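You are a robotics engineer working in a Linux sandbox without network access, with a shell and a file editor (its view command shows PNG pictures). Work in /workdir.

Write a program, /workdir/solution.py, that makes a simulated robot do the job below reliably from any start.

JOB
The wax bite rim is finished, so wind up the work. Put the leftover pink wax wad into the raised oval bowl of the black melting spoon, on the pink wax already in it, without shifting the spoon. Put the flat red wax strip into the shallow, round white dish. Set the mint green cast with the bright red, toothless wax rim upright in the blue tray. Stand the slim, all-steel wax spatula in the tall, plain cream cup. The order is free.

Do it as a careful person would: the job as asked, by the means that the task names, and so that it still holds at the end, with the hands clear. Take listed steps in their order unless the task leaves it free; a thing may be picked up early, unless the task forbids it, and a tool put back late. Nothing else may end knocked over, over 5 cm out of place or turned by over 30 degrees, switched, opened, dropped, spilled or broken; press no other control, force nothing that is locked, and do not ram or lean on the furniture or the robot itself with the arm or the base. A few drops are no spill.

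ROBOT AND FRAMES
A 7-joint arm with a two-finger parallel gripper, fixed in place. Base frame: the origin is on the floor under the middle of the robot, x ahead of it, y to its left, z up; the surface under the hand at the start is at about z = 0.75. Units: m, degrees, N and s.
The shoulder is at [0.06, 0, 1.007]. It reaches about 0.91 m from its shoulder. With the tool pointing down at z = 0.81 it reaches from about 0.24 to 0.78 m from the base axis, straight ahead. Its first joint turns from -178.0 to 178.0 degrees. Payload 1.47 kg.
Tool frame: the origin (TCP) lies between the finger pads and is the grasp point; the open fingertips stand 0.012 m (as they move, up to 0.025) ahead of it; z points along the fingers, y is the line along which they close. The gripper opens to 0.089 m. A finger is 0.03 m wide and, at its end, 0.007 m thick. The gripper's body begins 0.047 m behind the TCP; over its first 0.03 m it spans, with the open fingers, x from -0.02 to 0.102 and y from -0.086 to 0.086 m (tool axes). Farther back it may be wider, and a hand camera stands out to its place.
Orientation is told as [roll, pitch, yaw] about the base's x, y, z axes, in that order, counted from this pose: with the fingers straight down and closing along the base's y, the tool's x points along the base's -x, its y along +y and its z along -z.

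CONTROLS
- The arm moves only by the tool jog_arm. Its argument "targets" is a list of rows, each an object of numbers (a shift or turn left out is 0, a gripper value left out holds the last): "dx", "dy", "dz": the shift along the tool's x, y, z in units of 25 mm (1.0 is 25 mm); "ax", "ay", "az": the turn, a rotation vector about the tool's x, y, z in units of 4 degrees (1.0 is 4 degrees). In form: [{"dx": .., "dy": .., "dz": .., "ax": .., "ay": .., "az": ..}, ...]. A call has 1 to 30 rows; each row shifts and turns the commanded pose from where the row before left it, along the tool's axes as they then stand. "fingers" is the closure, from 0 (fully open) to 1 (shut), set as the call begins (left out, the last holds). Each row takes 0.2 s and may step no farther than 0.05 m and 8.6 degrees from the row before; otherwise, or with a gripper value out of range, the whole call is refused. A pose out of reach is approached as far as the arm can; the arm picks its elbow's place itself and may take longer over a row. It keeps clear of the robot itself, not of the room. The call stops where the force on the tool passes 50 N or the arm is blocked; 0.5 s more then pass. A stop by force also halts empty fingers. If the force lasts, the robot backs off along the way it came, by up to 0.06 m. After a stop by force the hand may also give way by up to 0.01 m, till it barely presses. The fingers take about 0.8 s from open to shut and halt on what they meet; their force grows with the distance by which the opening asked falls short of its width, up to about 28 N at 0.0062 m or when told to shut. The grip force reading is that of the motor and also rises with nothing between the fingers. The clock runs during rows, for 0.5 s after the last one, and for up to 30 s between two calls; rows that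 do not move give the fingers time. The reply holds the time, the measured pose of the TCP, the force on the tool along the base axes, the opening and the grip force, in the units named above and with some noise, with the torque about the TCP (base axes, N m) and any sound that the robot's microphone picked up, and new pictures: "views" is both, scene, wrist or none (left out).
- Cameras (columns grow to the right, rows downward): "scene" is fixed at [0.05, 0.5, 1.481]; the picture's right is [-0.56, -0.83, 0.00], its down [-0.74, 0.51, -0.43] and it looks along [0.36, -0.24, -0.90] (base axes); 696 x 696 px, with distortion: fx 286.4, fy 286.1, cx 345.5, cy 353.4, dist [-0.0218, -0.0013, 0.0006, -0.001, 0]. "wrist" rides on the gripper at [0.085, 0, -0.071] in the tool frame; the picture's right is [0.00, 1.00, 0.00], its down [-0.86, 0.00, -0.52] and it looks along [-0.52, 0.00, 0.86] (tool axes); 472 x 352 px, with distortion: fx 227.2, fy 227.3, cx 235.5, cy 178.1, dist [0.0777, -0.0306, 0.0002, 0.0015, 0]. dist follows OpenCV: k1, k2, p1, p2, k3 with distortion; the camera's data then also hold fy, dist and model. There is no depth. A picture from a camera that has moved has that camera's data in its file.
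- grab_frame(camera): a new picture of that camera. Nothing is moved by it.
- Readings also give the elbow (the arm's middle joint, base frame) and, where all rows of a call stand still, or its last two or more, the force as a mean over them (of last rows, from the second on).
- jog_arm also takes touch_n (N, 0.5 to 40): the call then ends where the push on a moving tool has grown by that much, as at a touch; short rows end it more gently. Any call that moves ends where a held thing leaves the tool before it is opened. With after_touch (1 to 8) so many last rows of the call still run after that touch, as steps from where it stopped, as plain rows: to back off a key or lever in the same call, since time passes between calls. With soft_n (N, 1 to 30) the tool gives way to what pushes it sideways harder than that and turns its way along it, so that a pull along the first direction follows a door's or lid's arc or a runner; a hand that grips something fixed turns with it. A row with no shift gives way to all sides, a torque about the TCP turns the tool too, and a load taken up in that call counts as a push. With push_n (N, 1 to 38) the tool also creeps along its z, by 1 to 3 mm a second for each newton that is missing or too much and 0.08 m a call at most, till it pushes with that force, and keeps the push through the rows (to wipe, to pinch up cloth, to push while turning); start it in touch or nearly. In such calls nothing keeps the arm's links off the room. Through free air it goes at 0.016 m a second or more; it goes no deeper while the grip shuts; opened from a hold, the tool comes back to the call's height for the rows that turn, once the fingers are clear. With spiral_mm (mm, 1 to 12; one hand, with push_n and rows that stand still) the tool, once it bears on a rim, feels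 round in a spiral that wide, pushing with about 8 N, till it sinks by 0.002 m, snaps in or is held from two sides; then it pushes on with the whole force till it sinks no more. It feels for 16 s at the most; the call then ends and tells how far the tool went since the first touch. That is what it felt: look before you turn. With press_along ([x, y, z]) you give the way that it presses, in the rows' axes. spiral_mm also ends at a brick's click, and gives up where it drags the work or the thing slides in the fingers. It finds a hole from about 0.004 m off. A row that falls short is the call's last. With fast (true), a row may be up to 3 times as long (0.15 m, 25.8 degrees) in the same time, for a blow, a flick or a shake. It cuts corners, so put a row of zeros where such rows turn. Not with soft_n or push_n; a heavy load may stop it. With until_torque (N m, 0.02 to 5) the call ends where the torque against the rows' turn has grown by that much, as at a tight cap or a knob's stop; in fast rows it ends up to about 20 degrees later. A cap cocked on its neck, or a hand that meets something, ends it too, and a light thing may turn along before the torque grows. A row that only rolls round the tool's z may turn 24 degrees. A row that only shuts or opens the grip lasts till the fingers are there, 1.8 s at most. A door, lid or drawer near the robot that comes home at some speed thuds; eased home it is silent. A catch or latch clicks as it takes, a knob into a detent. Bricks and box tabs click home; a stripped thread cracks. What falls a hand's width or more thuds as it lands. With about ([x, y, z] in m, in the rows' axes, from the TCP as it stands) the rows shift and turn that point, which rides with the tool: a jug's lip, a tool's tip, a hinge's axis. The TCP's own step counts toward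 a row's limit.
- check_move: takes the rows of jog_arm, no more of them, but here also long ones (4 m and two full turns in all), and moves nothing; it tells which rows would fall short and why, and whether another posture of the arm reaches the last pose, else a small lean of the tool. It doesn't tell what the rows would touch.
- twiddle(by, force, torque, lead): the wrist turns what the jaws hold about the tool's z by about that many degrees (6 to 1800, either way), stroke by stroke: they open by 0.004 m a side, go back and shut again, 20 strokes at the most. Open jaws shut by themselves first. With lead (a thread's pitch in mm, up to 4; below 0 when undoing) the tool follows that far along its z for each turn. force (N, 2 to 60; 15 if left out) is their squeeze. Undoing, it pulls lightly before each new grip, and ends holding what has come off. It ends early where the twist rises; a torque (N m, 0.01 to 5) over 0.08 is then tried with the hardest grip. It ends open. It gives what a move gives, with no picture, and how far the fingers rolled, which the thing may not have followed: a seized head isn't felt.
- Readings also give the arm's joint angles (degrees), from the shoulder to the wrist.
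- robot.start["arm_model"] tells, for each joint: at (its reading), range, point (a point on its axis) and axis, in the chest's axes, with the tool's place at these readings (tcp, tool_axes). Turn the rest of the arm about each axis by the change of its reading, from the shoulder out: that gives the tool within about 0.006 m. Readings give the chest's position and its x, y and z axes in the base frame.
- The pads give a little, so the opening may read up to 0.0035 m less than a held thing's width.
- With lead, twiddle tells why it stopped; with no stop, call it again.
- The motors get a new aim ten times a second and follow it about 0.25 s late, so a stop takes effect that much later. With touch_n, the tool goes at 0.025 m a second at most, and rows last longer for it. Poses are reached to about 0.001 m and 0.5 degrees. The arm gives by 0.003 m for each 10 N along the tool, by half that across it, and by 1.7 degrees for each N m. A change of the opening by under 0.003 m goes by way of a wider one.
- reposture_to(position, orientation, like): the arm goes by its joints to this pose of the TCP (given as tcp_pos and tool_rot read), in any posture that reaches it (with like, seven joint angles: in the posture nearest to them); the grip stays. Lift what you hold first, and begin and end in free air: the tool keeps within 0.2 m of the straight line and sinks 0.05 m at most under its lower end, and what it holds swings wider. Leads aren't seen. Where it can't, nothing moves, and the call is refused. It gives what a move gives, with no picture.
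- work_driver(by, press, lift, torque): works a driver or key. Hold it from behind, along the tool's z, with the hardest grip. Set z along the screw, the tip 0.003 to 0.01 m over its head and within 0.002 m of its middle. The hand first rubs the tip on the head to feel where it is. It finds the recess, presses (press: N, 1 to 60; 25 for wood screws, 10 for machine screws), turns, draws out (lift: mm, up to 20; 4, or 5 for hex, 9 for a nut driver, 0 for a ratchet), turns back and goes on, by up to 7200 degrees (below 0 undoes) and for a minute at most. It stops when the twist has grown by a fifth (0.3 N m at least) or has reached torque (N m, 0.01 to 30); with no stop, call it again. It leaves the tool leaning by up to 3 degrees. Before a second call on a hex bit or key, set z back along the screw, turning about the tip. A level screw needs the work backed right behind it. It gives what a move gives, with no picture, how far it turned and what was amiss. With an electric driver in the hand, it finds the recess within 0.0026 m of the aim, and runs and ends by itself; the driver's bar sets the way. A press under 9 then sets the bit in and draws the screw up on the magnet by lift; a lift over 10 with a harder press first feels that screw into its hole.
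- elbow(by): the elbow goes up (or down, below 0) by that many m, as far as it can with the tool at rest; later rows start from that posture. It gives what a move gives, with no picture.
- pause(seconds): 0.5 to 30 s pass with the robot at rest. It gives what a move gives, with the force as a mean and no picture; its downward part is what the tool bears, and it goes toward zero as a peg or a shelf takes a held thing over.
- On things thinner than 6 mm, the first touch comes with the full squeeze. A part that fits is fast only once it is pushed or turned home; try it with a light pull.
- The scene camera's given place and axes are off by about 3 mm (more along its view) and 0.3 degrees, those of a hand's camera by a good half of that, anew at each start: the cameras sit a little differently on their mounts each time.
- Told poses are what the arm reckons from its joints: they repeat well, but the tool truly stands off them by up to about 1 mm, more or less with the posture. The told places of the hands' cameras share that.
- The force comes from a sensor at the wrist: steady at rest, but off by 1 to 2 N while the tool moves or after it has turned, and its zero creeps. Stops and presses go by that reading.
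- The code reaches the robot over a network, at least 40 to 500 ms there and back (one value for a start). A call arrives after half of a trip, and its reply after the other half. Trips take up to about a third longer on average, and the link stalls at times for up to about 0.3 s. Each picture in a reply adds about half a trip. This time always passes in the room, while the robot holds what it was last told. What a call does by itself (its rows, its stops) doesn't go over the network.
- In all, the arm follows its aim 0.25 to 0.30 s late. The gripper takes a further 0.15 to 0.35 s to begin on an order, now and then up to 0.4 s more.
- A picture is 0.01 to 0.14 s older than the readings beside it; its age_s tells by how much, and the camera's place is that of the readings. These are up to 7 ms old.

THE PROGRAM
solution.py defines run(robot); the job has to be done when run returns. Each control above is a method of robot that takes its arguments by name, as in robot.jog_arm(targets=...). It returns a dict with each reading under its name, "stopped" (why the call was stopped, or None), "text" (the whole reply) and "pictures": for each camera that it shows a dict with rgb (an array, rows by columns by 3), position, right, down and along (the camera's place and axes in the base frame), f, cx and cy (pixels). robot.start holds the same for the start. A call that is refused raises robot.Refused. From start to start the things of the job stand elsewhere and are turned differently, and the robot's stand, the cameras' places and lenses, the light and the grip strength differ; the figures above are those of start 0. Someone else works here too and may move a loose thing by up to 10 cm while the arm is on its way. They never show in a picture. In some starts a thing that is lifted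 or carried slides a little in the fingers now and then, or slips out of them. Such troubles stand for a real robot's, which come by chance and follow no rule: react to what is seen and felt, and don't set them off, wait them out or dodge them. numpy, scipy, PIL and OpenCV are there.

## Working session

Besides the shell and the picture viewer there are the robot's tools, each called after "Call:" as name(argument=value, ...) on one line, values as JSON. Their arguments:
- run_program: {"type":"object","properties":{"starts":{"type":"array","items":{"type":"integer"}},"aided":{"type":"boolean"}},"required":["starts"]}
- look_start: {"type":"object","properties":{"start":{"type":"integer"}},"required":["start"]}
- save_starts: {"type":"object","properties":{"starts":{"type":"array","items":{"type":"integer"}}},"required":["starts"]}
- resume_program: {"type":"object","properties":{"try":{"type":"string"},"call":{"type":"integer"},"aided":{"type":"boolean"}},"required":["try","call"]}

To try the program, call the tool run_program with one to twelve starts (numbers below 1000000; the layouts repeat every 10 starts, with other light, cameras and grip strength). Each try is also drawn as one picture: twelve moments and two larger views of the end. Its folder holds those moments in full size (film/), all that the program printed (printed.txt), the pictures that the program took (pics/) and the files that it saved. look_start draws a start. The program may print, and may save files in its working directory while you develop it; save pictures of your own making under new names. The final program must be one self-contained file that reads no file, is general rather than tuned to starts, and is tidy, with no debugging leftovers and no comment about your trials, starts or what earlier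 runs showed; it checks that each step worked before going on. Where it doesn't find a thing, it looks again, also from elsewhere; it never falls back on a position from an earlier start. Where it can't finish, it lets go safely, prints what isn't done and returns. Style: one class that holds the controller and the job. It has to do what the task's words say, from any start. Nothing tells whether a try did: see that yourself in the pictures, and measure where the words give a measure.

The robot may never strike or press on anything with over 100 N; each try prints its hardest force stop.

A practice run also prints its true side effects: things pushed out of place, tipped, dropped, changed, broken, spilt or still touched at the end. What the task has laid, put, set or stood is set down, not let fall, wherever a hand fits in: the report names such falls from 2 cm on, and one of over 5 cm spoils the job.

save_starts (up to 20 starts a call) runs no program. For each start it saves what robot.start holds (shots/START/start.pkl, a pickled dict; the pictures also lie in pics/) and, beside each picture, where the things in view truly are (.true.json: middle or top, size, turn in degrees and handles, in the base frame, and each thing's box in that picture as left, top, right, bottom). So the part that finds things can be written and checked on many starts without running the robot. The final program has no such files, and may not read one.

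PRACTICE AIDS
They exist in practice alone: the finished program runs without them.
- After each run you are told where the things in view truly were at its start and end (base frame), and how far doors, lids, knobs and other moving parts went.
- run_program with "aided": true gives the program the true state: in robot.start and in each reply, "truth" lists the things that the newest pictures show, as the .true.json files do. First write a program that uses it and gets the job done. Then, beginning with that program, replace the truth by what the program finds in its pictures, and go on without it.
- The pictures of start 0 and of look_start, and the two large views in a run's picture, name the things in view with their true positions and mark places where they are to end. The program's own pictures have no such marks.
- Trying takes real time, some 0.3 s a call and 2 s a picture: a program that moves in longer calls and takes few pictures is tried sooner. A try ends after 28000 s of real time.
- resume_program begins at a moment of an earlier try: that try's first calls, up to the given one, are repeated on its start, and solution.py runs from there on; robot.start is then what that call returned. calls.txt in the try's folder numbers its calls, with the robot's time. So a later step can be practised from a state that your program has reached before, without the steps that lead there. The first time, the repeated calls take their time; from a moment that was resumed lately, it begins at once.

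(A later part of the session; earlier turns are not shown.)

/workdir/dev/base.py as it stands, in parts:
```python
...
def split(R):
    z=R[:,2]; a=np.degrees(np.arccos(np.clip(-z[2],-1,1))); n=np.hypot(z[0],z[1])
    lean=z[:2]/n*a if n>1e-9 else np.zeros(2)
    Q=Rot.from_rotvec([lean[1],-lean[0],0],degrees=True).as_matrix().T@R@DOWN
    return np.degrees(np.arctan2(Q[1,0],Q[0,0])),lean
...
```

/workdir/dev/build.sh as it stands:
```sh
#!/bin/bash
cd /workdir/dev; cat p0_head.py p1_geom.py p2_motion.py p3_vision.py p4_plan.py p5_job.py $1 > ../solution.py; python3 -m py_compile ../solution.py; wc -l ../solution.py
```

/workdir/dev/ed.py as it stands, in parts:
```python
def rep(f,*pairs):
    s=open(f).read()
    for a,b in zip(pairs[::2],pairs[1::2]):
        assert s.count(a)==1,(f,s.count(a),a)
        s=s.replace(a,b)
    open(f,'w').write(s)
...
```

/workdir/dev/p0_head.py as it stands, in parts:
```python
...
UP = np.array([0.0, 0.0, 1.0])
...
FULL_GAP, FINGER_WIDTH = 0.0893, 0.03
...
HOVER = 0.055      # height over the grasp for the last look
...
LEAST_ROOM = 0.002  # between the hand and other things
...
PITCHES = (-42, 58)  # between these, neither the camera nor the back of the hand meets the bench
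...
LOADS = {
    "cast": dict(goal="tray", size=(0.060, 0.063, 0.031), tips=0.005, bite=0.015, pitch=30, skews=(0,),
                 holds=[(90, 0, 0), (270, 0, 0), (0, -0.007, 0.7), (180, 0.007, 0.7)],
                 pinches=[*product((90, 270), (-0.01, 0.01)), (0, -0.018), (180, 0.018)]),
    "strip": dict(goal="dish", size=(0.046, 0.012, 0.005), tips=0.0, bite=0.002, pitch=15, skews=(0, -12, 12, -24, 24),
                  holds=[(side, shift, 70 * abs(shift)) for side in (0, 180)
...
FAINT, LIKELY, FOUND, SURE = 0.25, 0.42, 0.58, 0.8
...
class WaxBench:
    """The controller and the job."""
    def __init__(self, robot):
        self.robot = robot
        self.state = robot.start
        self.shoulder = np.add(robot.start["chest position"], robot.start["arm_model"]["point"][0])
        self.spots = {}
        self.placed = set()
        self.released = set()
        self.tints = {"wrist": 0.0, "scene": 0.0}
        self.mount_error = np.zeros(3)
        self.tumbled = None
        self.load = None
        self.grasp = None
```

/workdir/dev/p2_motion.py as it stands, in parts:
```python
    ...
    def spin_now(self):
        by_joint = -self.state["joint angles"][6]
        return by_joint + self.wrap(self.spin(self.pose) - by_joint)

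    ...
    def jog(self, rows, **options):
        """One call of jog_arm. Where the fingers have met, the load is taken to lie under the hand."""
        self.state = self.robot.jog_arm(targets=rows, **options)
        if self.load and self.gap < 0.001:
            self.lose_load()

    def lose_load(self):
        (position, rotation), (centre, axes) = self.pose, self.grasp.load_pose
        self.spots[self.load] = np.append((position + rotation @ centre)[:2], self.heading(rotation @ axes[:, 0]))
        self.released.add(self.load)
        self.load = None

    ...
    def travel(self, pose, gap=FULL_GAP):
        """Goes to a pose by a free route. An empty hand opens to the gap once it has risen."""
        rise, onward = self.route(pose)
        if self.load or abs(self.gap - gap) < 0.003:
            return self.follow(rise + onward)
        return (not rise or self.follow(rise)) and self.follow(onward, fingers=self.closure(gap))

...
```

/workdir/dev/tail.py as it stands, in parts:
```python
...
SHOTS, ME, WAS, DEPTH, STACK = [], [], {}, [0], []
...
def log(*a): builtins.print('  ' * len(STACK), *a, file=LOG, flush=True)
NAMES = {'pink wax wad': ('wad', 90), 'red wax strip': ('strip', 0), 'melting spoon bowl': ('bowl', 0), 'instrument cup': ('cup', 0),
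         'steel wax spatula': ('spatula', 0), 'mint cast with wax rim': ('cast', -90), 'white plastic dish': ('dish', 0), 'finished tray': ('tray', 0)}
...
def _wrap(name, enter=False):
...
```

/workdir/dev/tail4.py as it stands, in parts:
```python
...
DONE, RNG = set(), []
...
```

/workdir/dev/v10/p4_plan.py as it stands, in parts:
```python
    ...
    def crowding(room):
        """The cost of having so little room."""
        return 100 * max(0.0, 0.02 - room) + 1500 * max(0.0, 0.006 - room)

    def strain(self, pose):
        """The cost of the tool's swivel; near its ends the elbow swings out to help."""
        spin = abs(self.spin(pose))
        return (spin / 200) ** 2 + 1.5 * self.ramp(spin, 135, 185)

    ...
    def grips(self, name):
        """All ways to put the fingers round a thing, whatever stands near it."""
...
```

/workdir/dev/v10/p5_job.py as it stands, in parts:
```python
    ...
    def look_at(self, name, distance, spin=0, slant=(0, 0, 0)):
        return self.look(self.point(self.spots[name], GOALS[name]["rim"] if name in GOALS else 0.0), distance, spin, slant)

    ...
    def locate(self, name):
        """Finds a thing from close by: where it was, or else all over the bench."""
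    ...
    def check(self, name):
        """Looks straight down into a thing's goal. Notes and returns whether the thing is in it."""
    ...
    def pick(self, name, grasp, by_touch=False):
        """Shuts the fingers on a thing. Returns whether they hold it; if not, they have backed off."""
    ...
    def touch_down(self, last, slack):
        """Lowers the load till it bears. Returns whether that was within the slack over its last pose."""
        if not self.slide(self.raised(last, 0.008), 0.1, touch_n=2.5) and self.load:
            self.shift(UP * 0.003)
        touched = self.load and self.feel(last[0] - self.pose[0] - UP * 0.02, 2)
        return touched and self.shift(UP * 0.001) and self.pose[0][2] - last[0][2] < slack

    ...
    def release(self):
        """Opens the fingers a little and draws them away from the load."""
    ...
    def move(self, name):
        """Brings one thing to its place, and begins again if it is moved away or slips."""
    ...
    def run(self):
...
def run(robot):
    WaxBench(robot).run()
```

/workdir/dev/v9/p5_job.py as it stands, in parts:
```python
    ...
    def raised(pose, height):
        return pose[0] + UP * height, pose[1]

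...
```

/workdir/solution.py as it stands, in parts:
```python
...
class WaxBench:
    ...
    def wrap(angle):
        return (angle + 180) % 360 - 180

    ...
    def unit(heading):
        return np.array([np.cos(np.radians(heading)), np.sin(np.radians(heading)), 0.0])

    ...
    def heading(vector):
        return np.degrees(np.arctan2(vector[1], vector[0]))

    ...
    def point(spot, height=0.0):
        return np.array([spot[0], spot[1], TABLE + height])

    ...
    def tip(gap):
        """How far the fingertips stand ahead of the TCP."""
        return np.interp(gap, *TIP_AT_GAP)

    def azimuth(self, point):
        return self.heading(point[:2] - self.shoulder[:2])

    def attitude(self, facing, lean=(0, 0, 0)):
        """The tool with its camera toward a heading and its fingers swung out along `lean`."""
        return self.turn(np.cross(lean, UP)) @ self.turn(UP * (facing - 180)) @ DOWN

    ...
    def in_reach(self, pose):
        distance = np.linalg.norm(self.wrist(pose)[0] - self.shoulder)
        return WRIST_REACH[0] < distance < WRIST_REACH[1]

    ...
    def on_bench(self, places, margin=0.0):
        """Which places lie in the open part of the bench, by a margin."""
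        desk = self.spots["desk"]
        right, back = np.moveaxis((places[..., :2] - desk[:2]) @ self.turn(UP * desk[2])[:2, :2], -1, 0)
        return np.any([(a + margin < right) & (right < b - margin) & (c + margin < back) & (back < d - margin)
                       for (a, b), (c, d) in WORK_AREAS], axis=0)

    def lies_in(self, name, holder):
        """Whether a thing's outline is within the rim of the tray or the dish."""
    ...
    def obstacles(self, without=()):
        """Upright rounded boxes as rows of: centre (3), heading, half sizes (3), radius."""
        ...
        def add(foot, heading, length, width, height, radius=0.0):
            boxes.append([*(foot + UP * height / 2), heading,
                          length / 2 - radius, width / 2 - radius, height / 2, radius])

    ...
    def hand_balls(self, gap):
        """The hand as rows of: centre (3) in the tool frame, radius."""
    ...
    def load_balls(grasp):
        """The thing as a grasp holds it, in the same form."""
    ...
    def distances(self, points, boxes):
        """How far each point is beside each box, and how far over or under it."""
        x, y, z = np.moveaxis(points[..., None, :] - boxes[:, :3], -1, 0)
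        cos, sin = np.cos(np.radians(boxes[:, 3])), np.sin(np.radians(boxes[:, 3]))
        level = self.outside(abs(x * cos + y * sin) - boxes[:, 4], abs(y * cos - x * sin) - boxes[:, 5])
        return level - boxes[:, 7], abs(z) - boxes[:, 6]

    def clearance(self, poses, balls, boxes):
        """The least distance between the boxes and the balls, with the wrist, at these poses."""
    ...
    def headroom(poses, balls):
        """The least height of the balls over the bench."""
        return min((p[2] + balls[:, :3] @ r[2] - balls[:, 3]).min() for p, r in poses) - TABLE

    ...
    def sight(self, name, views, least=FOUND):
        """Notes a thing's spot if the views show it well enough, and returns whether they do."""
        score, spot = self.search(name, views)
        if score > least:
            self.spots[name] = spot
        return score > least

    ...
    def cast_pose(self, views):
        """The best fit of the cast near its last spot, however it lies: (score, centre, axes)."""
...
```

```bash
cd /workdir/dev; cat p4_plan.py
```

```text
    # ------------------------------------------------------------------ planning

    @staticmethod
    def crowding(room):
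        """The cost of having so little room."""
        return 100 * max(0.0, 0.02 - room) + 1500 * max(0.0, 0.006 - room)

    def strain(self, pose):
        """The cost of the tool's swivel; near its ends the elbow swings out to help."""
        spin = abs(self.spin(pose))
        return (spin / 200) ** 2 + 1.5 * self.ramp(spin, 135, 185)

    def viewpoint(self, target, distance, spin, slant):
        """A free pose from which the hand camera looks down on the target, near the given spin and slant."""
        balls, boxes = self.all_balls(), self.obstacles()
        sight = self.turn([0, -16 if self.load else -22, 0])[:, 2]
        outward, wanted = self.azimuth(target), self.attitude(0, slant)[:, 2]
        options = []
        for turn, lean, rise in product(np.clip(spin + np.arange(-180, 181, 30), -150, 150),
                                        (0, 10, 20, 30, 40), (0.0, 0.04, 0.08)):
            for toward in {outward, outward + turn * (lean > 0)}:
                rotation = self.attitude(outward + turn, lean * self.unit(toward) + slant)
                pose = target - rotation @ (CAMERA + (distance + rise) * sight), rotation
                askew = np.degrees(np.linalg.norm(rotation @ sight - wanted))
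                cost = abs(turn - spin) / 90 + (lean if self.load else askew) / 20 + 15 * rise
                options.append((cost + 50 * (not self.in_reach(pose)), pose))
        best = None
        for cost, pose in sorted(options, key=lambda option: option[0]):
            if best and cost > best[0]:
                break
            cost += self.crowding(self.clearance([pose], balls, boxes) - 0.005)
            if best is None or cost < best[0]:
                best = cost, pose
        return best[1]

    def grips(self, name):
        """All ways to put the fingers round a thing, whatever stands near it."""
        spec, spot = LOADS[name], self.spots[name]
        foot = self.point(spot, self.ground(name))
        leans = [(0, 0)] + [(side * pitch, 0) for pitch in (10, 15, 22, 30, 40, 50, 60) for side in (1, -1)]
        if spec["tips"]:
            leans += [(5, 0), (-5, 0), *product([0], (5, -5, 10, -10))]
        holds = spec["holds"] + [(side, shift, PINCH_COST + 70 * abs(shift)) for side, shift in spec["pinches"]]
        for (side, shift, cost), skew, (pitch, roll) in product(holds, spec["skews"], leans):
            facing = spot[2] + side + skew
            length, width = np.roll(spec["size"][:2], side // 90)
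            rotation = self.attitude(facing, pitch * self.unit(facing) + roll * self.unit(facing + 90))
            firm = cost < PINCH_COST and abs(pitch) <= spec["pitch"]
            tips = spec["tips"] if firm else min(spec["tips"], 0.002)
            # Pitched fingers bite only over a stretch behind and before their lower corner.
            depth, slope = spec["bite"] - tips, np.tan(np.radians(abs(pitch))) + 1e-9
            behind, before = depth * slope, min(depth / slope, FINGER_WIDTH)
            if abs(shift) > (length + behind + before) / 2 - 0.008:
                continue
            corner = (foot + shift * self.unit(facing - skew) - np.sign(pitch) * (before - behind) / 2 * self.unit(facing)
                      + UP * (tips + (width / 2 + 0.007) * abs(rotation[2, 1])))
            position = corner + rotation @ (np.sign(pitch) * FINGER_WIDTH / 2, 0, -self.tip(width))
            middle = foot + UP * spec["size"][2] / 2 + shift * (self.unit(facing - skew) - self.unit(facing))
            yield SimpleNamespace(
                cost=max(cost, PINCH_COST * (not firm)) + abs(skew) / 12 + abs(pitch) / 7 + abs(roll) / 2.5,
                name=name, pose=(position, rotation), width=width, skew=skew, firm=firm,
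                load_pose=(rotation.T @ (middle - position), rotation.T @ self.turn(UP * (spot[2] + skew))))

    def grasps(self, name, failed):
        """The grips that there is room for, with opening and approach. Those like a failed one cost more."""
        boxes, options = self.obstacles(without=[name]), []
        boxes = boxes[self.distances(self.point(self.spots[name]), boxes)[0] < 0.3]
        for grip, play in product(self.grips(name), (0.026, 0.018, 0.011)):
            position, rotation = grip.pose
            over = position - HOVER * rotation[:, 2], rotation
            gap = min(grip.width + play + 0.0005 * abs(grip.skew), FULL_GAP)
            hand = self.hand_balls(gap)
            if not (self.in_reach(grip.pose) and self.in_reach(over)
                    and self.headroom([grip.pose], hand[hand[:, 2] < -0.03]) > 0.004):
                continue
            approach = [((position + over[0]) / 2, rotation)] + [self.raised(over, rise) for rise in (0, 0.025, 0.05)]
            shutting = np.vstack([self.hand_balls(opening) for opening in np.linspace(grip.width, gap, 3)]
                                 + [self.load_balls(grip)] * bool(grip.skew))
            room = min(self.clearance(approach, hand, boxes), self.clearance([grip.pose], shutting, boxes))
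            if room > LEAST_ROOM:
                hidden = self.sight_room(name, position + rotation @ CAMERA, self.spots[name])[0] < HIDDEN
                cost = (grip.cost + self.crowding(room) + hidden + 80 * (0.026 - play) + self.strain(over)
                        + sum(self.ramp(self.miss(grip.pose, other.pose), 0.08, 0) for other in failed))
                options.append(SimpleNamespace(**{**vars(grip), "cost": cost, "over": over, "gap": gap}))
        return options

    def set_downs(self):
        """Ways to set the held thing down in its goal: cost, last pose and the pose over it."""
        name, (centre, axes) = self.load, self.grasp.load_pose
        goal = LOADS[name]["goal"]
        spec, spot = GOALS[goal], self.spots[goal]
        outward = self.azimuth(spot)
        # Each way: the thing's heading, its lean, its middle's shift from the goal's middle; a cost.
        if name == "spatula":
            flip = 180 * (centre @ axes[:, 0] > 0)
            ways = [(outward + a + flip, 72 * self.unit(outward + a), 0.015 * self.unit(outward + a), 0)
                    for a in (-105, -90, -75, -60, -45, -20, 0, 20, 45, 60, 75, 90, 105)]
        elif name == "wad":
            ways = [(spot[2] + side + a, np.zeros(3), 0, abs(a) / 10)
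                    for side in (0, 180) for a in (0, -12, 12, -24, 24)]
        elif name == "strip":
            offset = 0.3 * (centre - (0, 0, self.tip(self.gap))) @ axes[:, 0]
            ways = [(outward + a, lean * self.unit(outward), offset * self.unit(outward + a) - back * self.unit(outward),
                     lean / 5 + 50 * back) for a in range(-180, 180, 30) for lean in range(0, 41, 5) for back in (0, 0.008)]
        else:
            ways = [(spot[2] + a, lean * self.unit(outward), shift * self.unit(spot[2]), lean / 2 + 40 * abs(shift))
                    for a in range(0, 360, 15) for lean in (0, 6, 12) for shift in (0, -0.02, 0.02)]
        load, hand = self.load_balls(self.grasp), self.hand_balls(min(self.gap + RELEASE, FULL_GAP))
        boxes, options = self.obstacles(without={goal} & {"bowl", "cup"}), []
        for heading, lean, shift, cost in ways:
            rotation = self.turn(np.cross(lean, UP)) @ self.turn(UP * heading) @ axes.T
            position = self.point(spot) + shift - rotation @ centre
            position[2] += spec["floor"] - self.headroom([(position, rotation)], load)
            last = position, rotation
            over = self.raised(last, spec["rim"] - spec["floor"] + 0.02)
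            if name == "spatula":
                over = over[0] + 0.8 * shift + UP * 0.012, rotation
                cost += 10 * abs(np.linalg.norm(self.wrist(last)[0] - self.shoulder) - 0.42)
            if self.in_reach(last) and self.in_reach(over):
                room = self.clearance([over, last], np.vstack([hand, load]), boxes)
                cost += self.crowding(room) + self.strain(last) + abs(self.spin(last) - self.spin_now()) / 200
                if room > 0:
                    options.append(SimpleNamespace(cost=cost, pose=last, over=over))
        return options

    def ways_out(self):
        """Ways to draw the held thing, low and level, to where it lies free."""
        start, balls, boxes, options = self.pose, self.all_balls(), self.obstacles(), []
        least = min(self.clearance([start], balls, boxes), LEAST_ROOM) - 0.001
        load, hand = self.load_balls(self.grasp), self.hand_balls(min(self.gap + RELEASE, FULL_GAP))
        for lift, side, distance in product((0.004, 0.02, 0.045), range(0, 360, 20), (0.03, 0.055, 0.08, 0.11)):
            lifted, last = self.raised(start, lift), (start[0] + distance * self.unit(side), start[1])
            over = self.raised(last, lift)
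            places = last[0] + load[:, :3] @ last[1].T
            if not (self.in_reach(self.raised(last, HOVER)) and self.on_bench(places, 0.015).all()):
                continue
            rooms = [self.clearance([(p, start[1])], balls, boxes) for p in np.linspace(lifted[0], over[0], 8)]
            rooms += [self.clearance([self.raised(last, rise)], hand, boxes) for rise in (0, 0.025, 0.05, 0.075)]
            free = (self.distances(places, boxes[boxes[:, 2] < TABLE + 0.2])[0] - load[:, 3:]).min()
            if min(rooms) > least:
                cost = np.mean([*map(self.crowding, rooms)]) + 150 * max(0.0, 0.05 - free) + 10 * (distance + lift)
                options.append(SimpleNamespace(cost=cost, pose=last, over=over, lifted=lifted))
        return options

    def first_in_reach(self, options):
        """The cheapest of the options that the arm can get to."""
        options = sorted(options, key=lambda option: option.cost)
        for _ in range(12):
            if not options or self.can_travel(options[0].over, options[0].pose):
                return options[0] if options else None
            options = [option for option in options if self.miss(option.pose, options[0].pose) > 0.008]
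        return None
```

```bash
cd /workdir/dev; cat p5_job.py; cat tail.py; cat tail4.py
```

```text
    # ------------------------------------------------------------------ looking

    def overlook(self, stations):
        """Views from high over the bench, one for each (azimuth, radius)."""
        views = []
        for station in stations:
            self.travel(self.lookout(*station))
            views.append(self.snap())
        return self.balance("wrist", views)

    def survey(self):
        """Finds the desk and the things of the job. Returns whether the desk was found."""
        if self.sight("desk", self.balance("scene", [self.snap("scene")]), LIKELY):
            places = [self.on_desk(right, -0.06) for right in np.linspace(0.24, -0.48, 5)]
            views = self.overlook([(self.azimuth(p), min(self.apart(p, self.shoulder), 0.55)) for p in places])
            if not self.sight("desk", views):
                del self.spots["desk"]
        if "desk" not in self.spots:
            ahead = self.azimuth(np.array(self.robot.start["tcp_pos"]))
            views = self.overlook([(ahead + turn, 0.45) for turn in range(-60, 61, 24)])
            if not self.sight("desk", views):
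                return False
        for name in THINGS:
            self.sight(name, views, LIKELY if name in LOADS else FOUND)
        for name in THINGS:
            if name not in self.spots:
                self.locate(name)
        self.calibrate()
        return True

    def calibrate(self):
        """Learns how the hand camera sits on its mount, from how things seem to shift as it turns about."""
        views, rotations, shifts = [], [], []
        for spin in (-90, 90):
            views.append(self.look(self.on_desk(0.0, -0.06), 0.3, spin))
            rotations.append(self.pose[1])
        for name in self.spots.keys() - {"desk"}:
            (score, spot), (other_score, other) = (self.fit(name, [view], self.spots[name]) for view in views)
            if min(score, other_score) > SURE and self.apart(spot, other) < 0.015:
                shifts.append((spot - other)[:2])
        if shifts and rotations[0][:, 1] @ rotations[1][:, 1] < 0:
            self.mount_error = np.linalg.pinv((rotations[1] - rotations[0])[:2]) @ np.median(shifts, axis=0)

    def look(self, target, distance, spin=0, slant=(0, 0, 0)):
        """A view down on a point. Things plainly seen in it are noted if they are near or have moved."""
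        if not self.load:
            self.right_elbow()
        self.travel(self.viewpoint(target, distance, spin, slant))
        view = self.snap()
        for name in THINGS:
            if name in self.spots and name != self.load and name not in self.released:
                score, spot = self.search(name, [view])
                if score > SURE and (self.apart(spot, target) < 0.15 or self.apart(spot, self.spots[name]) > 0.012):
                    self.spots[name] = spot
        return view

    def look_at(self, name, distance, spin=0, slant=(0, 0, 0)):
        return self.look(self.point(self.spots[name], GOALS[name]["rim"] if name in GOALS else 0.0), distance, spin, slant)

    def confirm(self, name):
        """Looks from one open side after another, till a view shows the thing where it was seen last."""
        slants, looks = [(9, 90), (9, 270), *product([35], (90, 270, 0, 180, 45, 225, 135, 315))], 0
        for angle, side in 2 * slants:
            last = self.spots[name]
            slant = angle * self.unit(last[2] + side)
            eye = self.point(last) - 0.25 * self.attitude(0, slant)[:, 2]
            if self.sight_room(name, eye, last + np.outer((-0.02, 0, 0.02), self.unit(last[2]))).min() < 0:
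                continue
            if self.sight(name, [self.look_at(name, 0.25, slant=slant)]) and self.apart(last, self.spots[name]) < 0.012:
                return True
            looks += 1
            if looks == 6:
                break
        return False

    def locate(self, name):
        """Finds a thing from close by: where it was, or else all over the bench."""
        if name in self.spots and self.confirm(name):
            return True
        self.spots.pop(name, None)
        rights, leads = np.linspace(0.2, -0.55, 5), []
        for right, back in [*product(rights, [0.07]), *product(rights[::-1], [-0.17])]:
            leads.append(self.search(name, [self.look(self.on_desk(right, back), 0.3)]))
            if leads[-1][0] > SURE:
                break
        for score, spot in sorted(leads, key=lambda lead: -lead[0])[:3]:
            if score > LIKELY:
                self.spots[name] = spot
                if self.confirm(name):
                    return True
        self.spots.pop(name, None)
        return False

    def still_there(self, name):
        """Whether a thing that the hand has come close to is at its spot, as far as can be seen."""
        spot = self.spots[name]
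        if name == "cup":
            # The fingers hide the cup from the hand camera, and the arm may hide it from the other.
            score, seen = self.search(name, [self.snap("scene")])
            return score < FOUND or self.apart(seen, spot) < 0.025
        view = self.snap()
        eye = self.eye(view)
        too_flat = eye[2] - TABLE < 0.55 * self.apart(eye, spot)
        if too_flat or self.sight_room(name, eye, spot)[0] < HIDDEN:
            return True
        score, seen = self.fit(name, [view], spot, share=0.2)
        least, spec = (FAINT, LOADS[name]) if name in LOADS else (LIKELY, GOALS[name])
        return score > least and self.apart(seen, spot) < 0.006 + 0.15 * spec["size"][0]

    def wad_edge(self):
        """How far along the fingers the held wad's far edge stands, by the last picture."""
        view, (position, rotation) = self.make_view("wrist"), self.pose
        depths = np.arange(0.05, 0.0, -0.0005)
        marks = np.array([[(0.02, y, z) for y in np.linspace(-0.006, 0.006, 5)] for z in depths])
        wax = self.ramp(self.wax(self.sample(view, position + marks @ rotation.T)), 0.1, 0.25)
        return 0.0005 * np.maximum.accumulate(wax).mean(1).sum()

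    def shows_placed(self, name, view):
        if name == "wad":
            return self.bowl_is_heaped(view)
        if name == "spatula":
            return self.cup_is_used(view)
        return self.sight(name, [view]) and self.lies_in(name, LOADS[name]["goal"])

    def check(self, name):
        """Looks straight down into a thing's goal. Notes and returns whether the thing is in it."""
        goal = LOADS[name]["goal"]
        self.placed.discard(name)
        for spin in (self.spin_now(), 0, -90):
            last = self.spots[goal]
            view = self.look_at(goal, 0.24, spin)
            if self.sight(goal, [view]) and self.apart(last, self.spots[goal]) < 0.02 and self.shows_placed(name, view):
                self.placed.add(name)
                return True
        return False

    # ------------------------------------------------------------------ handling

    def holding(self):
        """Whether the fingers have halted at about the width that was to be grasped."""
        return abs(self.gap - self.grasp.width) < 0.002 + 0.2 * self.grasp.width

    def reach_round(self, name):
        """Lowers the open fingers round a thing. Returns whether they got there."""
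        pose = self.grasp.pose
        if not self.slide((pose[0] - 0.008 * pose[1][:, 2], pose[1]), 0.1, touch_n=4):
            return False
        if LOADS[name]["tips"]:
            self.slide(pose)
        else:
            # A thin thing is pinched at the very surface; the fingertips advance as they shut.
            self.feel(pose[0] + 0.007 * pose[1][:, 2] - self.pose[0], 2)
            self.shift((self.tip(self.gap) - self.tip(self.grasp.width)) * pose[1][:, 2])
        return self.miss(pose) < 0.006

    def pick(self, name, grasp, by_touch=False):
        """Shuts the fingers on a thing. Returns whether they hold it; if not, they have backed off."""
        self.grasp = grasp
        self.set_gap(grasp.gap)
        arrived = self.travel(grasp.over, grasp.gap) and self.slide(grasp.over)
        if not (arrived and (by_touch or self.still_there(name))):
            return False
        if self.reach_round(name) and (by_touch or self.still_there(name)):
            # Fingers that shut in one go may climb over a thin thing.
            self.set_gap(grasp.width - 0.001)
            self.set_gap(0)
            if self.holding():
                self.load = name
                if name == "wad":
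                    self.snap()
                    grasp.edge = self.wad_edge()
                return bool(self.load)
        self.back_off()
        return False

    def back_off(self):
        """Opens the fingers and takes them away as they came."""
        self.set_gap(self.grasp.gap)
        self.slide(self.grasp.over, 0.3)

    def touch_down(self, last, slack):
        """Lowers the load till it bears. Returns whether that was within the slack over its last pose."""
        if not self.slide(self.raised(last, 0.008), 0.1, touch_n=2.5) and self.load:
            self.shift(UP * 0.003)
        touched = self.load and self.feel(last[0] - self.pose[0] - UP * 0.02, 2)
        return touched and self.shift(UP * 0.001) and self.pose[0][2] - last[0][2] < slack

    def push_at(self, pose):
        """The upward force on the tool at rest at a pose."""
        self.slide(pose, 0.1)
        self.jog([{}] * 3)
        return self.state["mean force"][2]

    def ease_down(self, last):
        """Lowers the load in small steps, and ends at the least push, which the spoon would give way to."""
        before = self.push_at(self.raised(last, 0.008))
        for height in (0.006, 0.004, 0.002, 0.0):
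            push = self.push_at(self.raised(last, height))
            if push > before + 0.5 and push > self.push_at(self.raised(last, height + 0.002)) + 0.5:
                break
            before = push
        return self.miss(last) < 0.01

    def put(self):
        """Takes the load to its goal and lets go of it there. Returns whether it got that far."""
        name = self.load
        goal, drop = LOADS[name]["goal"], 0.004
        if not self.shift(UP * 0.02):
            return False
        for attempt in range(3):
            way = self.first_in_reach(self.set_downs())
            if way and (attempt or name == "wad"):
                view = self.look_at(goal, 0.16 + 0.05 * attempt, self.spin(way.pose))
                if not self.holding():
                    return False
                if name == "wad":
                    drop = 0.004 + np.clip(self.wad_edge() - self.grasp.edge - 0.001, 0, 0.012)
                if not self.sight(goal, [view]):
                    continue
                way = self.first_in_reach(self.set_downs())
            if not (way and self.travel(way.over) and self.slide(way.over) and self.holding()):
                return False
            if not self.still_there(goal) and attempt < 2:
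                down = False
            elif name == "wad":
                down = self.ease_down(self.raised(way.pose, drop))
            else:
                down = self.touch_down(way.pose, min(0.7 * (GOALS[goal]["rim"] - GOALS[goal]["floor"]), 0.03))
                down = down and (goal != "cup" or self.still_there(goal) or attempt == 2)
            if not self.holding():
                return False
            if down:
                self.release()
                return True
            if not self.slide(way.over, 0.2):
                return False
        return False

    def release(self):
        """Opens the fingers a little and draws them away from the load."""
        self.lose_load()
        self.set_gap(self.gap + RELEASE)
        axis = self.pose[1][:, 2]
        if self.pose[0][2] > TABLE + GOALS["cup"]["rim"] and axis[2] > -0.8:
            self.shift(-0.06 * axis, 0.3)
        self.shift(UP * 0.05, 0.3)

    def can_carry(self):
        """Whether the load is held firmly and nothing hangs over it."""
        poses = [self.raised(self.pose, rise) for rise in (0.04, 0.05, 0.06, 0.07)]
        return self.grasp.firm and self.clearance(poses, self.all_balls(), self.obstacles()) > LEAST_ROOM

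    def draw_out(self):
        """Lays the load down nearby, with room for a proper grasp. Returns whether it got there."""
        start, way = self.pose, min(self.ways_out(), key=lambda option: option.cost, default=None)
        if way and self.slide(way.lifted, 0.2):
            if self.slide(way.over, 0.1, touch_n=4) and self.touch_down(way.pose, 0.01) and self.load:
                self.release()
                return True
            self.slide(way.lifted, 0.1)
        if self.load:
            self.slide(start, 0.1, touch_n=3)
        if self.load:
            self.lose_load()
        self.back_off()
        return False

    def lay_back(self):
        """After a step that went wrong: lays what is still held back where it was."""
        if self.load:
            self.set_gap(0)
        if self.load and self.miss(self.grasp.pose) > 0.006:
            if self.travel(self.raised(self.grasp.pose, 0.03)):
                self.touch_down(self.grasp.pose, 0.03)
            elif self.load:
                self.feel(UP * (TABLE - self.pose[0][2]), 3, 0.004)
        if self.load:
            self.release()

    # ------------------------------------------------------------------ the job

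    def move(self, name):
        """Brings one thing to its place, and begins again if it is moved away or slips."""
        goal, failed = LOADS[name]["goal"], []
        if not self.locate(goal):
            return
        for _ in range(ATTEMPTS):
            if not self.locate(name) or self.lies_in(name, goal):
                self.check(name)
                return
            grasp = self.first_in_reach(self.grasps(name, failed))
            if not grasp:
                return
            if not self.pick(name, grasp, by_touch=len(failed) >= 2):
                failed.append(grasp)
            elif self.can_carry():
                if self.put() and self.check(name):
                    return
            elif not self.draw_out():
                failed.append(grasp)
            if self.load:
                failed.append(grasp)
                self.lay_back()
                if not self.locate(goal):
                    return

    def work(self):
        for _ in range(ROUNDS):
            for name in LOADS:
                if name not in self.placed:
                    self.move(name)
            if all([name in self.placed and self.check(name) for name in reversed(LOADS)]):
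                return

    def run(self):
        try:
            if self.survey():
                self.work()
        except self.robot.Refused as refusal:
            print("A call was refused:", refusal)
            self.lay_back()
        self.travel(self.lookout(self.azimuth(self.pose[0]), 0.45))
        for name, spec in LOADS.items():
            if name not in self.placed:
                print(f"Not done: the {name} was not seen in the {spec['goal']}.")


def run(robot):
    WaxBench(robot).run()


import pickle, builtins, time as _time, traceback
SHOTS, ME, WAS, DEPTH, STACK = [], [], {}, [0], []
LOG = open('log.txt', 'w')
def log(*a): builtins.print('  ' * len(STACK), *a, file=LOG, flush=True)
NAMES = {'pink wax wad': ('wad', 90), 'red wax strip': ('strip', 0), 'melting spoon bowl': ('bowl', 0), 'instrument cup': ('cup', 0),
         'steel wax spatula': ('spatula', 0), 'mint cast with wax rim': ('cast', -90), 'white plastic dish': ('dish', 0), 'finished tray': ('tray', 0)}
class Spy:
    def __init__(s, r): s.r = r
    def __getattr__(s, k): return getattr(s.r, k)
    def jog_arm(s, **k):
        o = s.r.jog_arm(**k)
        if o['stopped'] and 'as much as was asked' not in o['stopped']: log('!!', o['time'], o['stopped'][:70], o['tcp_pos'], o['finger_gap'])
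        if 'short' in o['text']: log('!! short', o['time'], [l for l in o['text'].split('\n') if 'short' in l], o['joint angles'])
        if k.get('views'): SHOTS.append(('/'.join(STACK), o, dict(ME[0].spots), ME[0].load, ME[0].grasp and ME[0].grasp.load_pose, set(ME[0].placed)))
        for t in o.get('truth', []):
            if t['name'] in NAMES:
                c = np.array(t.get('centre', t.get('top')))
                if t['name'] in WAS and np.linalg.norm(c - WAS[t['name']]) > 0.003 and NAMES[t['name']][0] != ME[0].load:
                    log('>> moved', o['time'], t['name'], WAS[t['name']], c, 'tcp', o['tcp_pos'])
                WAS[t['name']] = c
        return o
def _fmt(x):
    if isinstance(x, (tuple, list)): return '(' + ' '.join(_fmt(y) for y in x[:2]) + ')'
    if isinstance(x, np.ndarray): return str(np.round(x, 4).tolist()) if x.size <= 3 else '.'
    return '%.3f' % x if isinstance(x, (float, np.floating)) else str(x)
def _wrap(name, enter=False):
    f = getattr(WaxBench, name)
    def g(self, *a, **k):
        tag = name + ' ' + ' '.join(x for x in a if isinstance(x, str))
        if enter: log(tag, '... t', self.state['time'])
        STACK.append(tag.strip())
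        try: r = f(self, *a, **k)
        finally: STACK.pop()
        if name in ('search', 'fit'):
            if STACK and STACK[-1].split()[0] in ('sight', 'still_there'): log(tag, _fmt(r), '#%d' % (len(SHOTS) - 1))
        elif name == 'sight': pass
        elif name == 'first_in_reach':
            if r is None: log('!! NO WAY', len(a[0]))
            else:
                log('way', sum(o.cost < r.cost for o in a[0]), 'of', len(a[0]), 'cost %.1f spin %.0f lean %.0f' % (r.cost, self.spin(r.pose), np.linalg.norm(self.facing_and_lean(r.pose[1])[1])),
                    *(('gap %.3f w %.3f' % (r.gap, r.width), 'firm' if r.firm else 'PINCH', 'x %.3f' % r.load_pose[0][0]) if hasattr(r, 'gap') else (_fmt(r.pose[0]),)))
        elif name in ('touch_down', 'ease_down'): log(tag, r, np.round(1000 * (self.pose[0] - a[0][0]), 1), self.gap)
        elif name == 'travel':
            if not r: log('!! travel failed', self.miss(a[0]), self.state['joint angles'])
        else: log(tag, '->', _fmt(r), 'z', self.state['tcp_pos'][2], 'gap', self.gap)
        return r
    setattr(WaxBench, name, g)
for _n in 'search fit sight first_in_reach touch_down ease_down travel still_there wad_edge feel reach_round can_carry bowl_is_heaped cup_is_used'.split(): _wrap(_n)
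for _n in 'survey locate pick put lay_back draw_out check'.split(): _wrap(_n, True)
def run(robot):
    try:
        ME.append(WaxBench(Spy(robot))); ME[0].run()
        log('END', np.round(1000 * ME[0].mount_error, 1), sorted(ME[0].placed), ME[0].state['time'], 'cpu', _time.process_time())
    finally:
        pickle.dump(SHOTS, open('shots.pkl', 'wb'))


import pickle, builtins, time as _time, traceback
SHOTS, ME, WAS, DEPTH, STACK = [], [], {}, [0], []
LOG = open('log.txt', 'w')
def log(*a): builtins.print('  ' * len(STACK), *a, file=LOG, flush=True)
NAMES = {'pink wax wad': ('wad', 90), 'red wax strip': ('strip', 0), 'melting spoon bowl': ('bowl', 0), 'instrument cup': ('cup', 0),
         'steel wax spatula': ('spatula', 0), 'mint cast with wax rim': ('cast', -90), 'white plastic dish': ('dish', 0), 'finished tray': ('tray', 0)}
class Spy:
    def __init__(s, r): s.r = r
    def __getattr__(s, k): return getattr(s.r, k)
    def jog_arm(s, **k):
        o = s.r.jog_arm(**k)
        if o['stopped'] and 'as much as was asked' not in o['stopped']: log('!!', o['time'], o['stopped'][:70], o['tcp_pos'], o['finger_gap'])
        if 'short' in o['text']: log('!! short', o['time'], [l for l in o['text'].split('\n') if 'short' in l], o['joint angles'])
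        if k.get('views'): SHOTS.append(('/'.join(STACK), o, dict(ME[0].spots), ME[0].load, ME[0].grasp and ME[0].grasp.load_pose, set(ME[0].placed)))
        for t in o.get('truth', []):
            if t['name'] in NAMES:
                c = np.array(t.get('centre', t.get('top')))
                if t['name'] in WAS and np.linalg.norm(c - WAS[t['name']]) > 0.003 and NAMES[t['name']][0] != ME[0].load:
                    log('>> moved', o['time'], t['name'], WAS[t['name']], c, 'tcp', o['tcp_pos'])
                WAS[t['name']] = c
        return o
def _fmt(x):
    if isinstance(x, (tuple, list)): return '(' + ' '.join(_fmt(y) for y in x[:2]) + ')'
    if isinstance(x, np.ndarray): return str(np.round(x, 4).tolist()) if x.size <= 3 else '.'
    return '%.3f' % x if isinstance(x, (float, np.floating)) else str(x)
def _wrap(name, enter=False):
    f = getattr(WaxBench, name)
    def g(self, *a, **k):
        tag = name + ' ' + ' '.join(x for x in a if isinstance(x, str))
        if enter: log(tag, '... t', self.state['time'])
        STACK.append(tag.strip())
        try: r = f(self, *a, **k)
        finally: STACK.pop()
        if name in ('search', 'fit'):
            if STACK and STACK[-1].split()[0] in ('sight', 'still_there'): log(tag, _fmt(r), '#%d' % (len(SHOTS) - 1))
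        elif name == 'sight': pass
        elif name == 'first_in_reach':
            if r is None: log('!! NO WAY', len(a[0]))
            else:
                log('way', sum(o.cost < r.cost for o in a[0]), 'of', len(a[0]), 'cost %.1f spin %.0f lean %.0f' % (r.cost, self.spin(r.pose), np.linalg.norm(self.facing_and_lean(r.pose[1])[1])),
                    *(('gap %.3f w %.3f' % (r.gap, r.width), 'firm' if r.firm else 'PINCH', 'x %.3f' % r.load_pose[0][0]) if hasattr(r, 'gap') else (_fmt(r.pose[0]),)))
        elif name in ('touch_down', 'ease_down'): log(tag, r, np.round(1000 * (self.pose[0] - a[0][0]), 1), self.gap)
        elif name == 'travel':
            if not r: log('!! travel failed', self.miss(a[0]), self.state['joint angles'])
        else: log(tag, '->', _fmt(r), 'z', self.state['tcp_pos'][2], 'gap', self.gap)
        return r
    setattr(WaxBench, name, g)
for _n in 'search fit sight first_in_reach touch_down ease_down travel still_there wad_edge feel reach_round can_carry bowl_is_heaped cup_is_used'.split(): _wrap(_n)
for _n in 'survey locate pick put lay_back draw_out check'.split(): _wrap(_n, True)
DONE, RNG = set(), []
_travel = WaxBench.travel
def _dropping(w, pose, gap=FULL_GAP):
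    n = w.load
    if not n or n in DONE: return _travel(w, pose, gap)
    DONE.add(n)
    rng = np.random.default_rng(int(w.robot.start['pictures']['scene']['f'] * 1000) + len(DONE))
    path = sum(w.route(pose), [])
    if n == 'wad' and rng.random() < .6:
        DONE.discard(n); return _travel(w, pose, gap)
    fine = [w.pose] + path; boxes = w.obstacles(); boxes = boxes[boxes[:, 2] < .9]; opts = []
    for i in range(len(path)):
        for f in (.25, .5, .75, 1):
            p = fine[i][0] + f * (fine[i + 1][0] - fine[i][0]); c = p + path[i][1] @ w.grasp.load_pose[0]
            opts.append((i, p, w.distances(c, boxes)[0].min(), c))
    risky = [o for o in opts if o[2] < 0.4 * LOADS[n]['size'][0]] or opts
    i, p, d, c = risky[rng.integers(len(risky))]
    w.follow(path[:i] + [(p, path[i][1])])
    log('!! DROP', n, '%.3f' % d, np.round(c, 3))
    if w.load: w.set_gap(w.gap + .012); w.set_gap(0)
    if not w.load:
        w.snap(); log('!! LIES', [(t['centre'], t['tilt']) for t in w.state['truth'] if NAMES.get(t['name'], [0])[0] == n], '#%d' % len(SHOTS))
    return False
WaxBench.travel = _dropping
def run(robot):
    try:
        ME.append(WaxBench(Spy(robot))); ME[0].run()
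        log('END', np.round(1000 * ME[0].mount_error, 1), sorted(ME[0].placed), ME[0].state['time'], 'cpu', _time.process_time())
    finally:
        pickle.dump(SHOTS, open('shots.pkl', 'wb'))
```

```bash
cd /workdir/dev; cat ed.py lq.sh build.sh; cat > /tmp/e.py <<'EOF'
import sys; sys.path.insert(0,'/workdir/dev')
from ed import *
rep('p0_head.py', "        self.released = set()\n", "        self.released = set()\n        self.fallen = set()\n")
rep('p2_motion.py', """        if self.load and self.gap < 0.001:
            self.lose_load()
""", """        if self.load and self.gap < 0.001:
            self.fallen.add(self.load)
            self.lose_load()
""")
rep('p4_plan.py', '''    def grasps(self, name, failed):''', '''    def righting_pitch(self, axes):
        """For a cast held with these axes: the least tilt that pitching the hand can leave, and that pitch."""
        upright = self.heading((-axes[2, 2], axes[0, 2]))
        return min((abs(self.wrap(pitch - upright)), pitch) for pitch in (*PITCHES, np.clip(upright, *PITCHES)))

    def righting_grips(self):
        """Grips on the base of the tumbled cast, along the axis that it has turned about."""
        (centre, axes), width = self.tumbled, LOADS["cast"]["size"][1]
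        for side, pitch, shift, depth in product(range(0, 360, 15), np.linspace(*PITCHES, 6),
                                                 (0, -0.01, 0.01), (0.012, 0.005, -0.002)):
            facing = self.heading(axes[:, 2]) + side
            rotation = self.attitude(facing, pitch * self.unit(facing))
            position = centre - 0.007 * axes[:, 2] + rotation @ (shift, 0, depth - self.tip(width))
            held = rotation.T @ axes
            if abs(held[1, 2]) < 0.2 and self.headroom([(position, rotation)], self.hand_balls(width)) > 0.006:
                yield SimpleNamespace(
                    cost=self.righting_pitch(held)[0] / 5 + 10 * abs(held[1, 2]) + abs(pitch) / 30
                    + 150 * (abs(shift) - depth),
                    name="cast", pose=(position, rotation), width=width, skew=0, firm=False,
                    load_pose=(rotation.T @ (centre - position), held))

    def grasps(self, name, failed):''',
'''        for grip, play in product(self.grips(name), (0.026, 0.018, 0.011)):''',
'''        grips = self.righting_grips() if name == "cast" and self.tumbled else self.grips(name)
        for grip, play in product(grips, (0.026, 0.018, 0.011)):''',
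'spec["rim"] - spec["floor"] + 0.02)', 'spec["rim"] - spec["floor"] + 0.016)',
'''    def first_in_reach(self, options):''', '''    def ways_upright(self):
        """Ways to set the held cast on the bare bench, as near to upright as the hand can bring it."""
        (centre, axes), boxes, options = self.grasp.load_pose, self.obstacles(), []
        load, hand, pitch = self.load_balls(self.grasp), self.hand_balls(FULL_GAP), self.righting_pitch(axes)[1]
        for side, distance, spin in product(range(0, 360, 30), (0.04, 0.1, 0.16, 0.22), range(-150, 181, 30)):
            place = self.point(self.spots["cast"]) + distance * self.unit(side)
            outward = self.azimuth(place)
            rotation = self.attitude(outward + spin, pitch * self.unit(outward + spin))
            sunk = place - rotation @ centre, rotation
            last = self.raised(sunk, -self.headroom([sunk], load))
            over = self.raised(last, 0.025)
            free = self.distances(place, boxes)[0].min()
            if free > 0.05 and self.on_bench(place, 0.07) and self.in_reach(self.raised(last, HOVER)):
                room = self.clearance([last, over], hand, boxes)
                cost = (self.crowding(room) + self.strain(last) + abs(self.spin(last) - self.spin_now()) / 200
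                        + 50 * max(0.0, 0.1 - free) + 5 * distance - rotation[:, 2] @ self.unit(outward))
                if room > LEAST_ROOM:
                    options.append(SimpleNamespace(cost=cost, pose=last, over=over))
        return options

    def first_in_reach(self, options):''')
rep('p5_job.py', '''    def wad_edge(self):''', '''    def has_tumbled(self):
        """Looks at the fallen cast from four sides. Notes how it lies; returns whether it is off its base."""
        self.shift(UP * 0.05)
        outward = self.azimuth(self.spots["cast"])
        score, centre, axes = self.cast_pose([self.look_at("cast", 0.25, slant=35 * self.unit(outward + side))
                                              for side in range(0, 360, 90)])
        if score > FOUND:
            self.spots["cast"] = np.append(centre[:2], self.heading(axes[:, 0]))
        self.tumbled = (centre, axes) if score > FOUND and axes[2, 2] < np.cos(np.radians(14)) else None
        return bool(self.tumbled)

    def wad_edge(self):''',
'''    def lay_back(self):''', '''    def set_upright(self):
        """Turns the held cast back toward its base and sets it down nearby."""
        way = self.shift(UP * 0.02) and self.first_in_reach(self.ways_upright())
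        if way and self.travel(way.over) and self.touch_down(way.pose, 0.02) and self.load:
            self.release()

    def lay_back(self):''',
'''            if not self.locate(name) or self.lies_in(name, goal):
                self.check(name)
                return
            grasp = self.first_in_reach(self.grasps(name, failed))
            if not grasp:
                return
            if not self.pick(name, grasp, by_touch=len(failed) >= 2):
                failed.append(grasp)
''', '''            tumbled = name == "cast" and name in self.fallen & self.spots.keys() and self.has_tumbled()
            astray = tumbled or self.locate(name) and (name in self.fallen or not self.lies_in(name, goal))
            grasp = astray and self.first_in_reach(self.grasps(name, failed))
            if not grasp:
                self.check(name)
                return
            if not self.pick(name, grasp, by_touch=tumbled or len(failed) >= 2):
                failed.append(grasp)
            elif tumbled:
                self.set_upright()
''',
'''            if down:
                self.release()
''', '''            if down:
                self.fallen.discard(name)
                self.release()
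''',
'''        return self.sight(name, [view]) and self.lies_in(name, LOADS[name]["goal"])
''', '''        if name == "cast" and self.tumbled:
            return False
        return self.sight(name, [view]) and self.lies_in(name, LOADS[name]["goal"])
''')
EOF
python3 /tmp/e.py
python3 - <<'EOF'
s=open('/workdir/dev/tail.py').read()
s=s.replace("for _n in 'survey locate pick put lay_back draw_out check'.split(): _wrap(_n, True)",
"""for _n in 'survey locate pick put lay_back draw_out check has_tumbled set_upright'.split(): _wrap(_n, True)
_cp = WaxBench.cast_pose
def _cast_pose(w, views):
    r = _cp(w, views)
    log('!! cast_pose %.2f' % r[0], np.round(r[1], 3), 'tilt %.0f' % np.degrees(np.arccos(r[2][2, 2])), 'truth', [(t['centre'], t['tilt']) for t in w.state.get('truth', []) if NAMES.get(t['name'], [0])[0] == 'cast'], '#%d' % (len(SHOTS) - 1))
    return r
WaxBench.cast_pose = _cast_pose""")
open('/workdir/dev/tail.py','w').write(s)
t=open('/workdir/dev/tail4.py').read()
drop=t[t.index('DONE, RNG'):t.index('def run(robot)')]
i=s.index('def run(robot)')
open('/workdir/dev/tail4.py','w').write(s[:i]+drop+s[i:])
only='''
def _work(w):
    for _ in range(2):
        if 'cast' not in w.placed: w.move('cast')
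WaxBench.work = _work
WaxBench.calibrate = lambda w: None
'''
open('/workdir/dev/tail5.py','w').write(s[:i]+drop+only+s[i:])
EOF
./build.sh tail5.py; python3 -c "import ast;ast.parse(open('/workdir/solution.py').read())"
```

```text
def rep(f,*pairs):
    s=open(f).read()
    for a,b in zip(pairs[::2],pairs[1::2]):
        assert s.count(a)==1,(f,s.count(a),a)
        s=s.replace(a,b)
    open(f,'w').write(s)
def cut(f,a,b,new):
    s=open(f).read(); i=s.index(a); j=s.index(b,i) if b else len(s)
    open(f,'w').write(s[:i]+new+s[j:])
#!/bin/bash
# only what is unusual
for d in /workdir/runs/$1*; do echo "== $(basename $d) $(cat $d/printed.txt | head -c 300)"; python - $d/log.txt <<'P'
import sys,re,numpy as np
for l in open(sys.argv[1]):
    l=l.strip()
    if l.startswith('>>'):
        v=[np.array(x.replace(',',' ').split(),float) for x in re.findall(r'\[([^\]]*)\]',l)]
        if ('wax' in l) and np.linalg.norm(v[0]-v[1])<0.009: continue
        print(l[:l.index('tcp')])
    elif re.search(r'!!|False|END|PINCH|draw_out  ->|lay_back',l) and not l.startswith(('search','!! travel failed 0.0x')): print(l[:120].replace('the commanded pose is',''))
P
done
#!/bin/bash
cd /workdir/dev; cat p0_head.py p1_geom.py p2_motion.py p3_vision.py p4_plan.py p5_job.py $1 > ../solution.py; python3 -m py_compile ../solution.py; wc -l ../solution.py
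1519 ../solution.py
```

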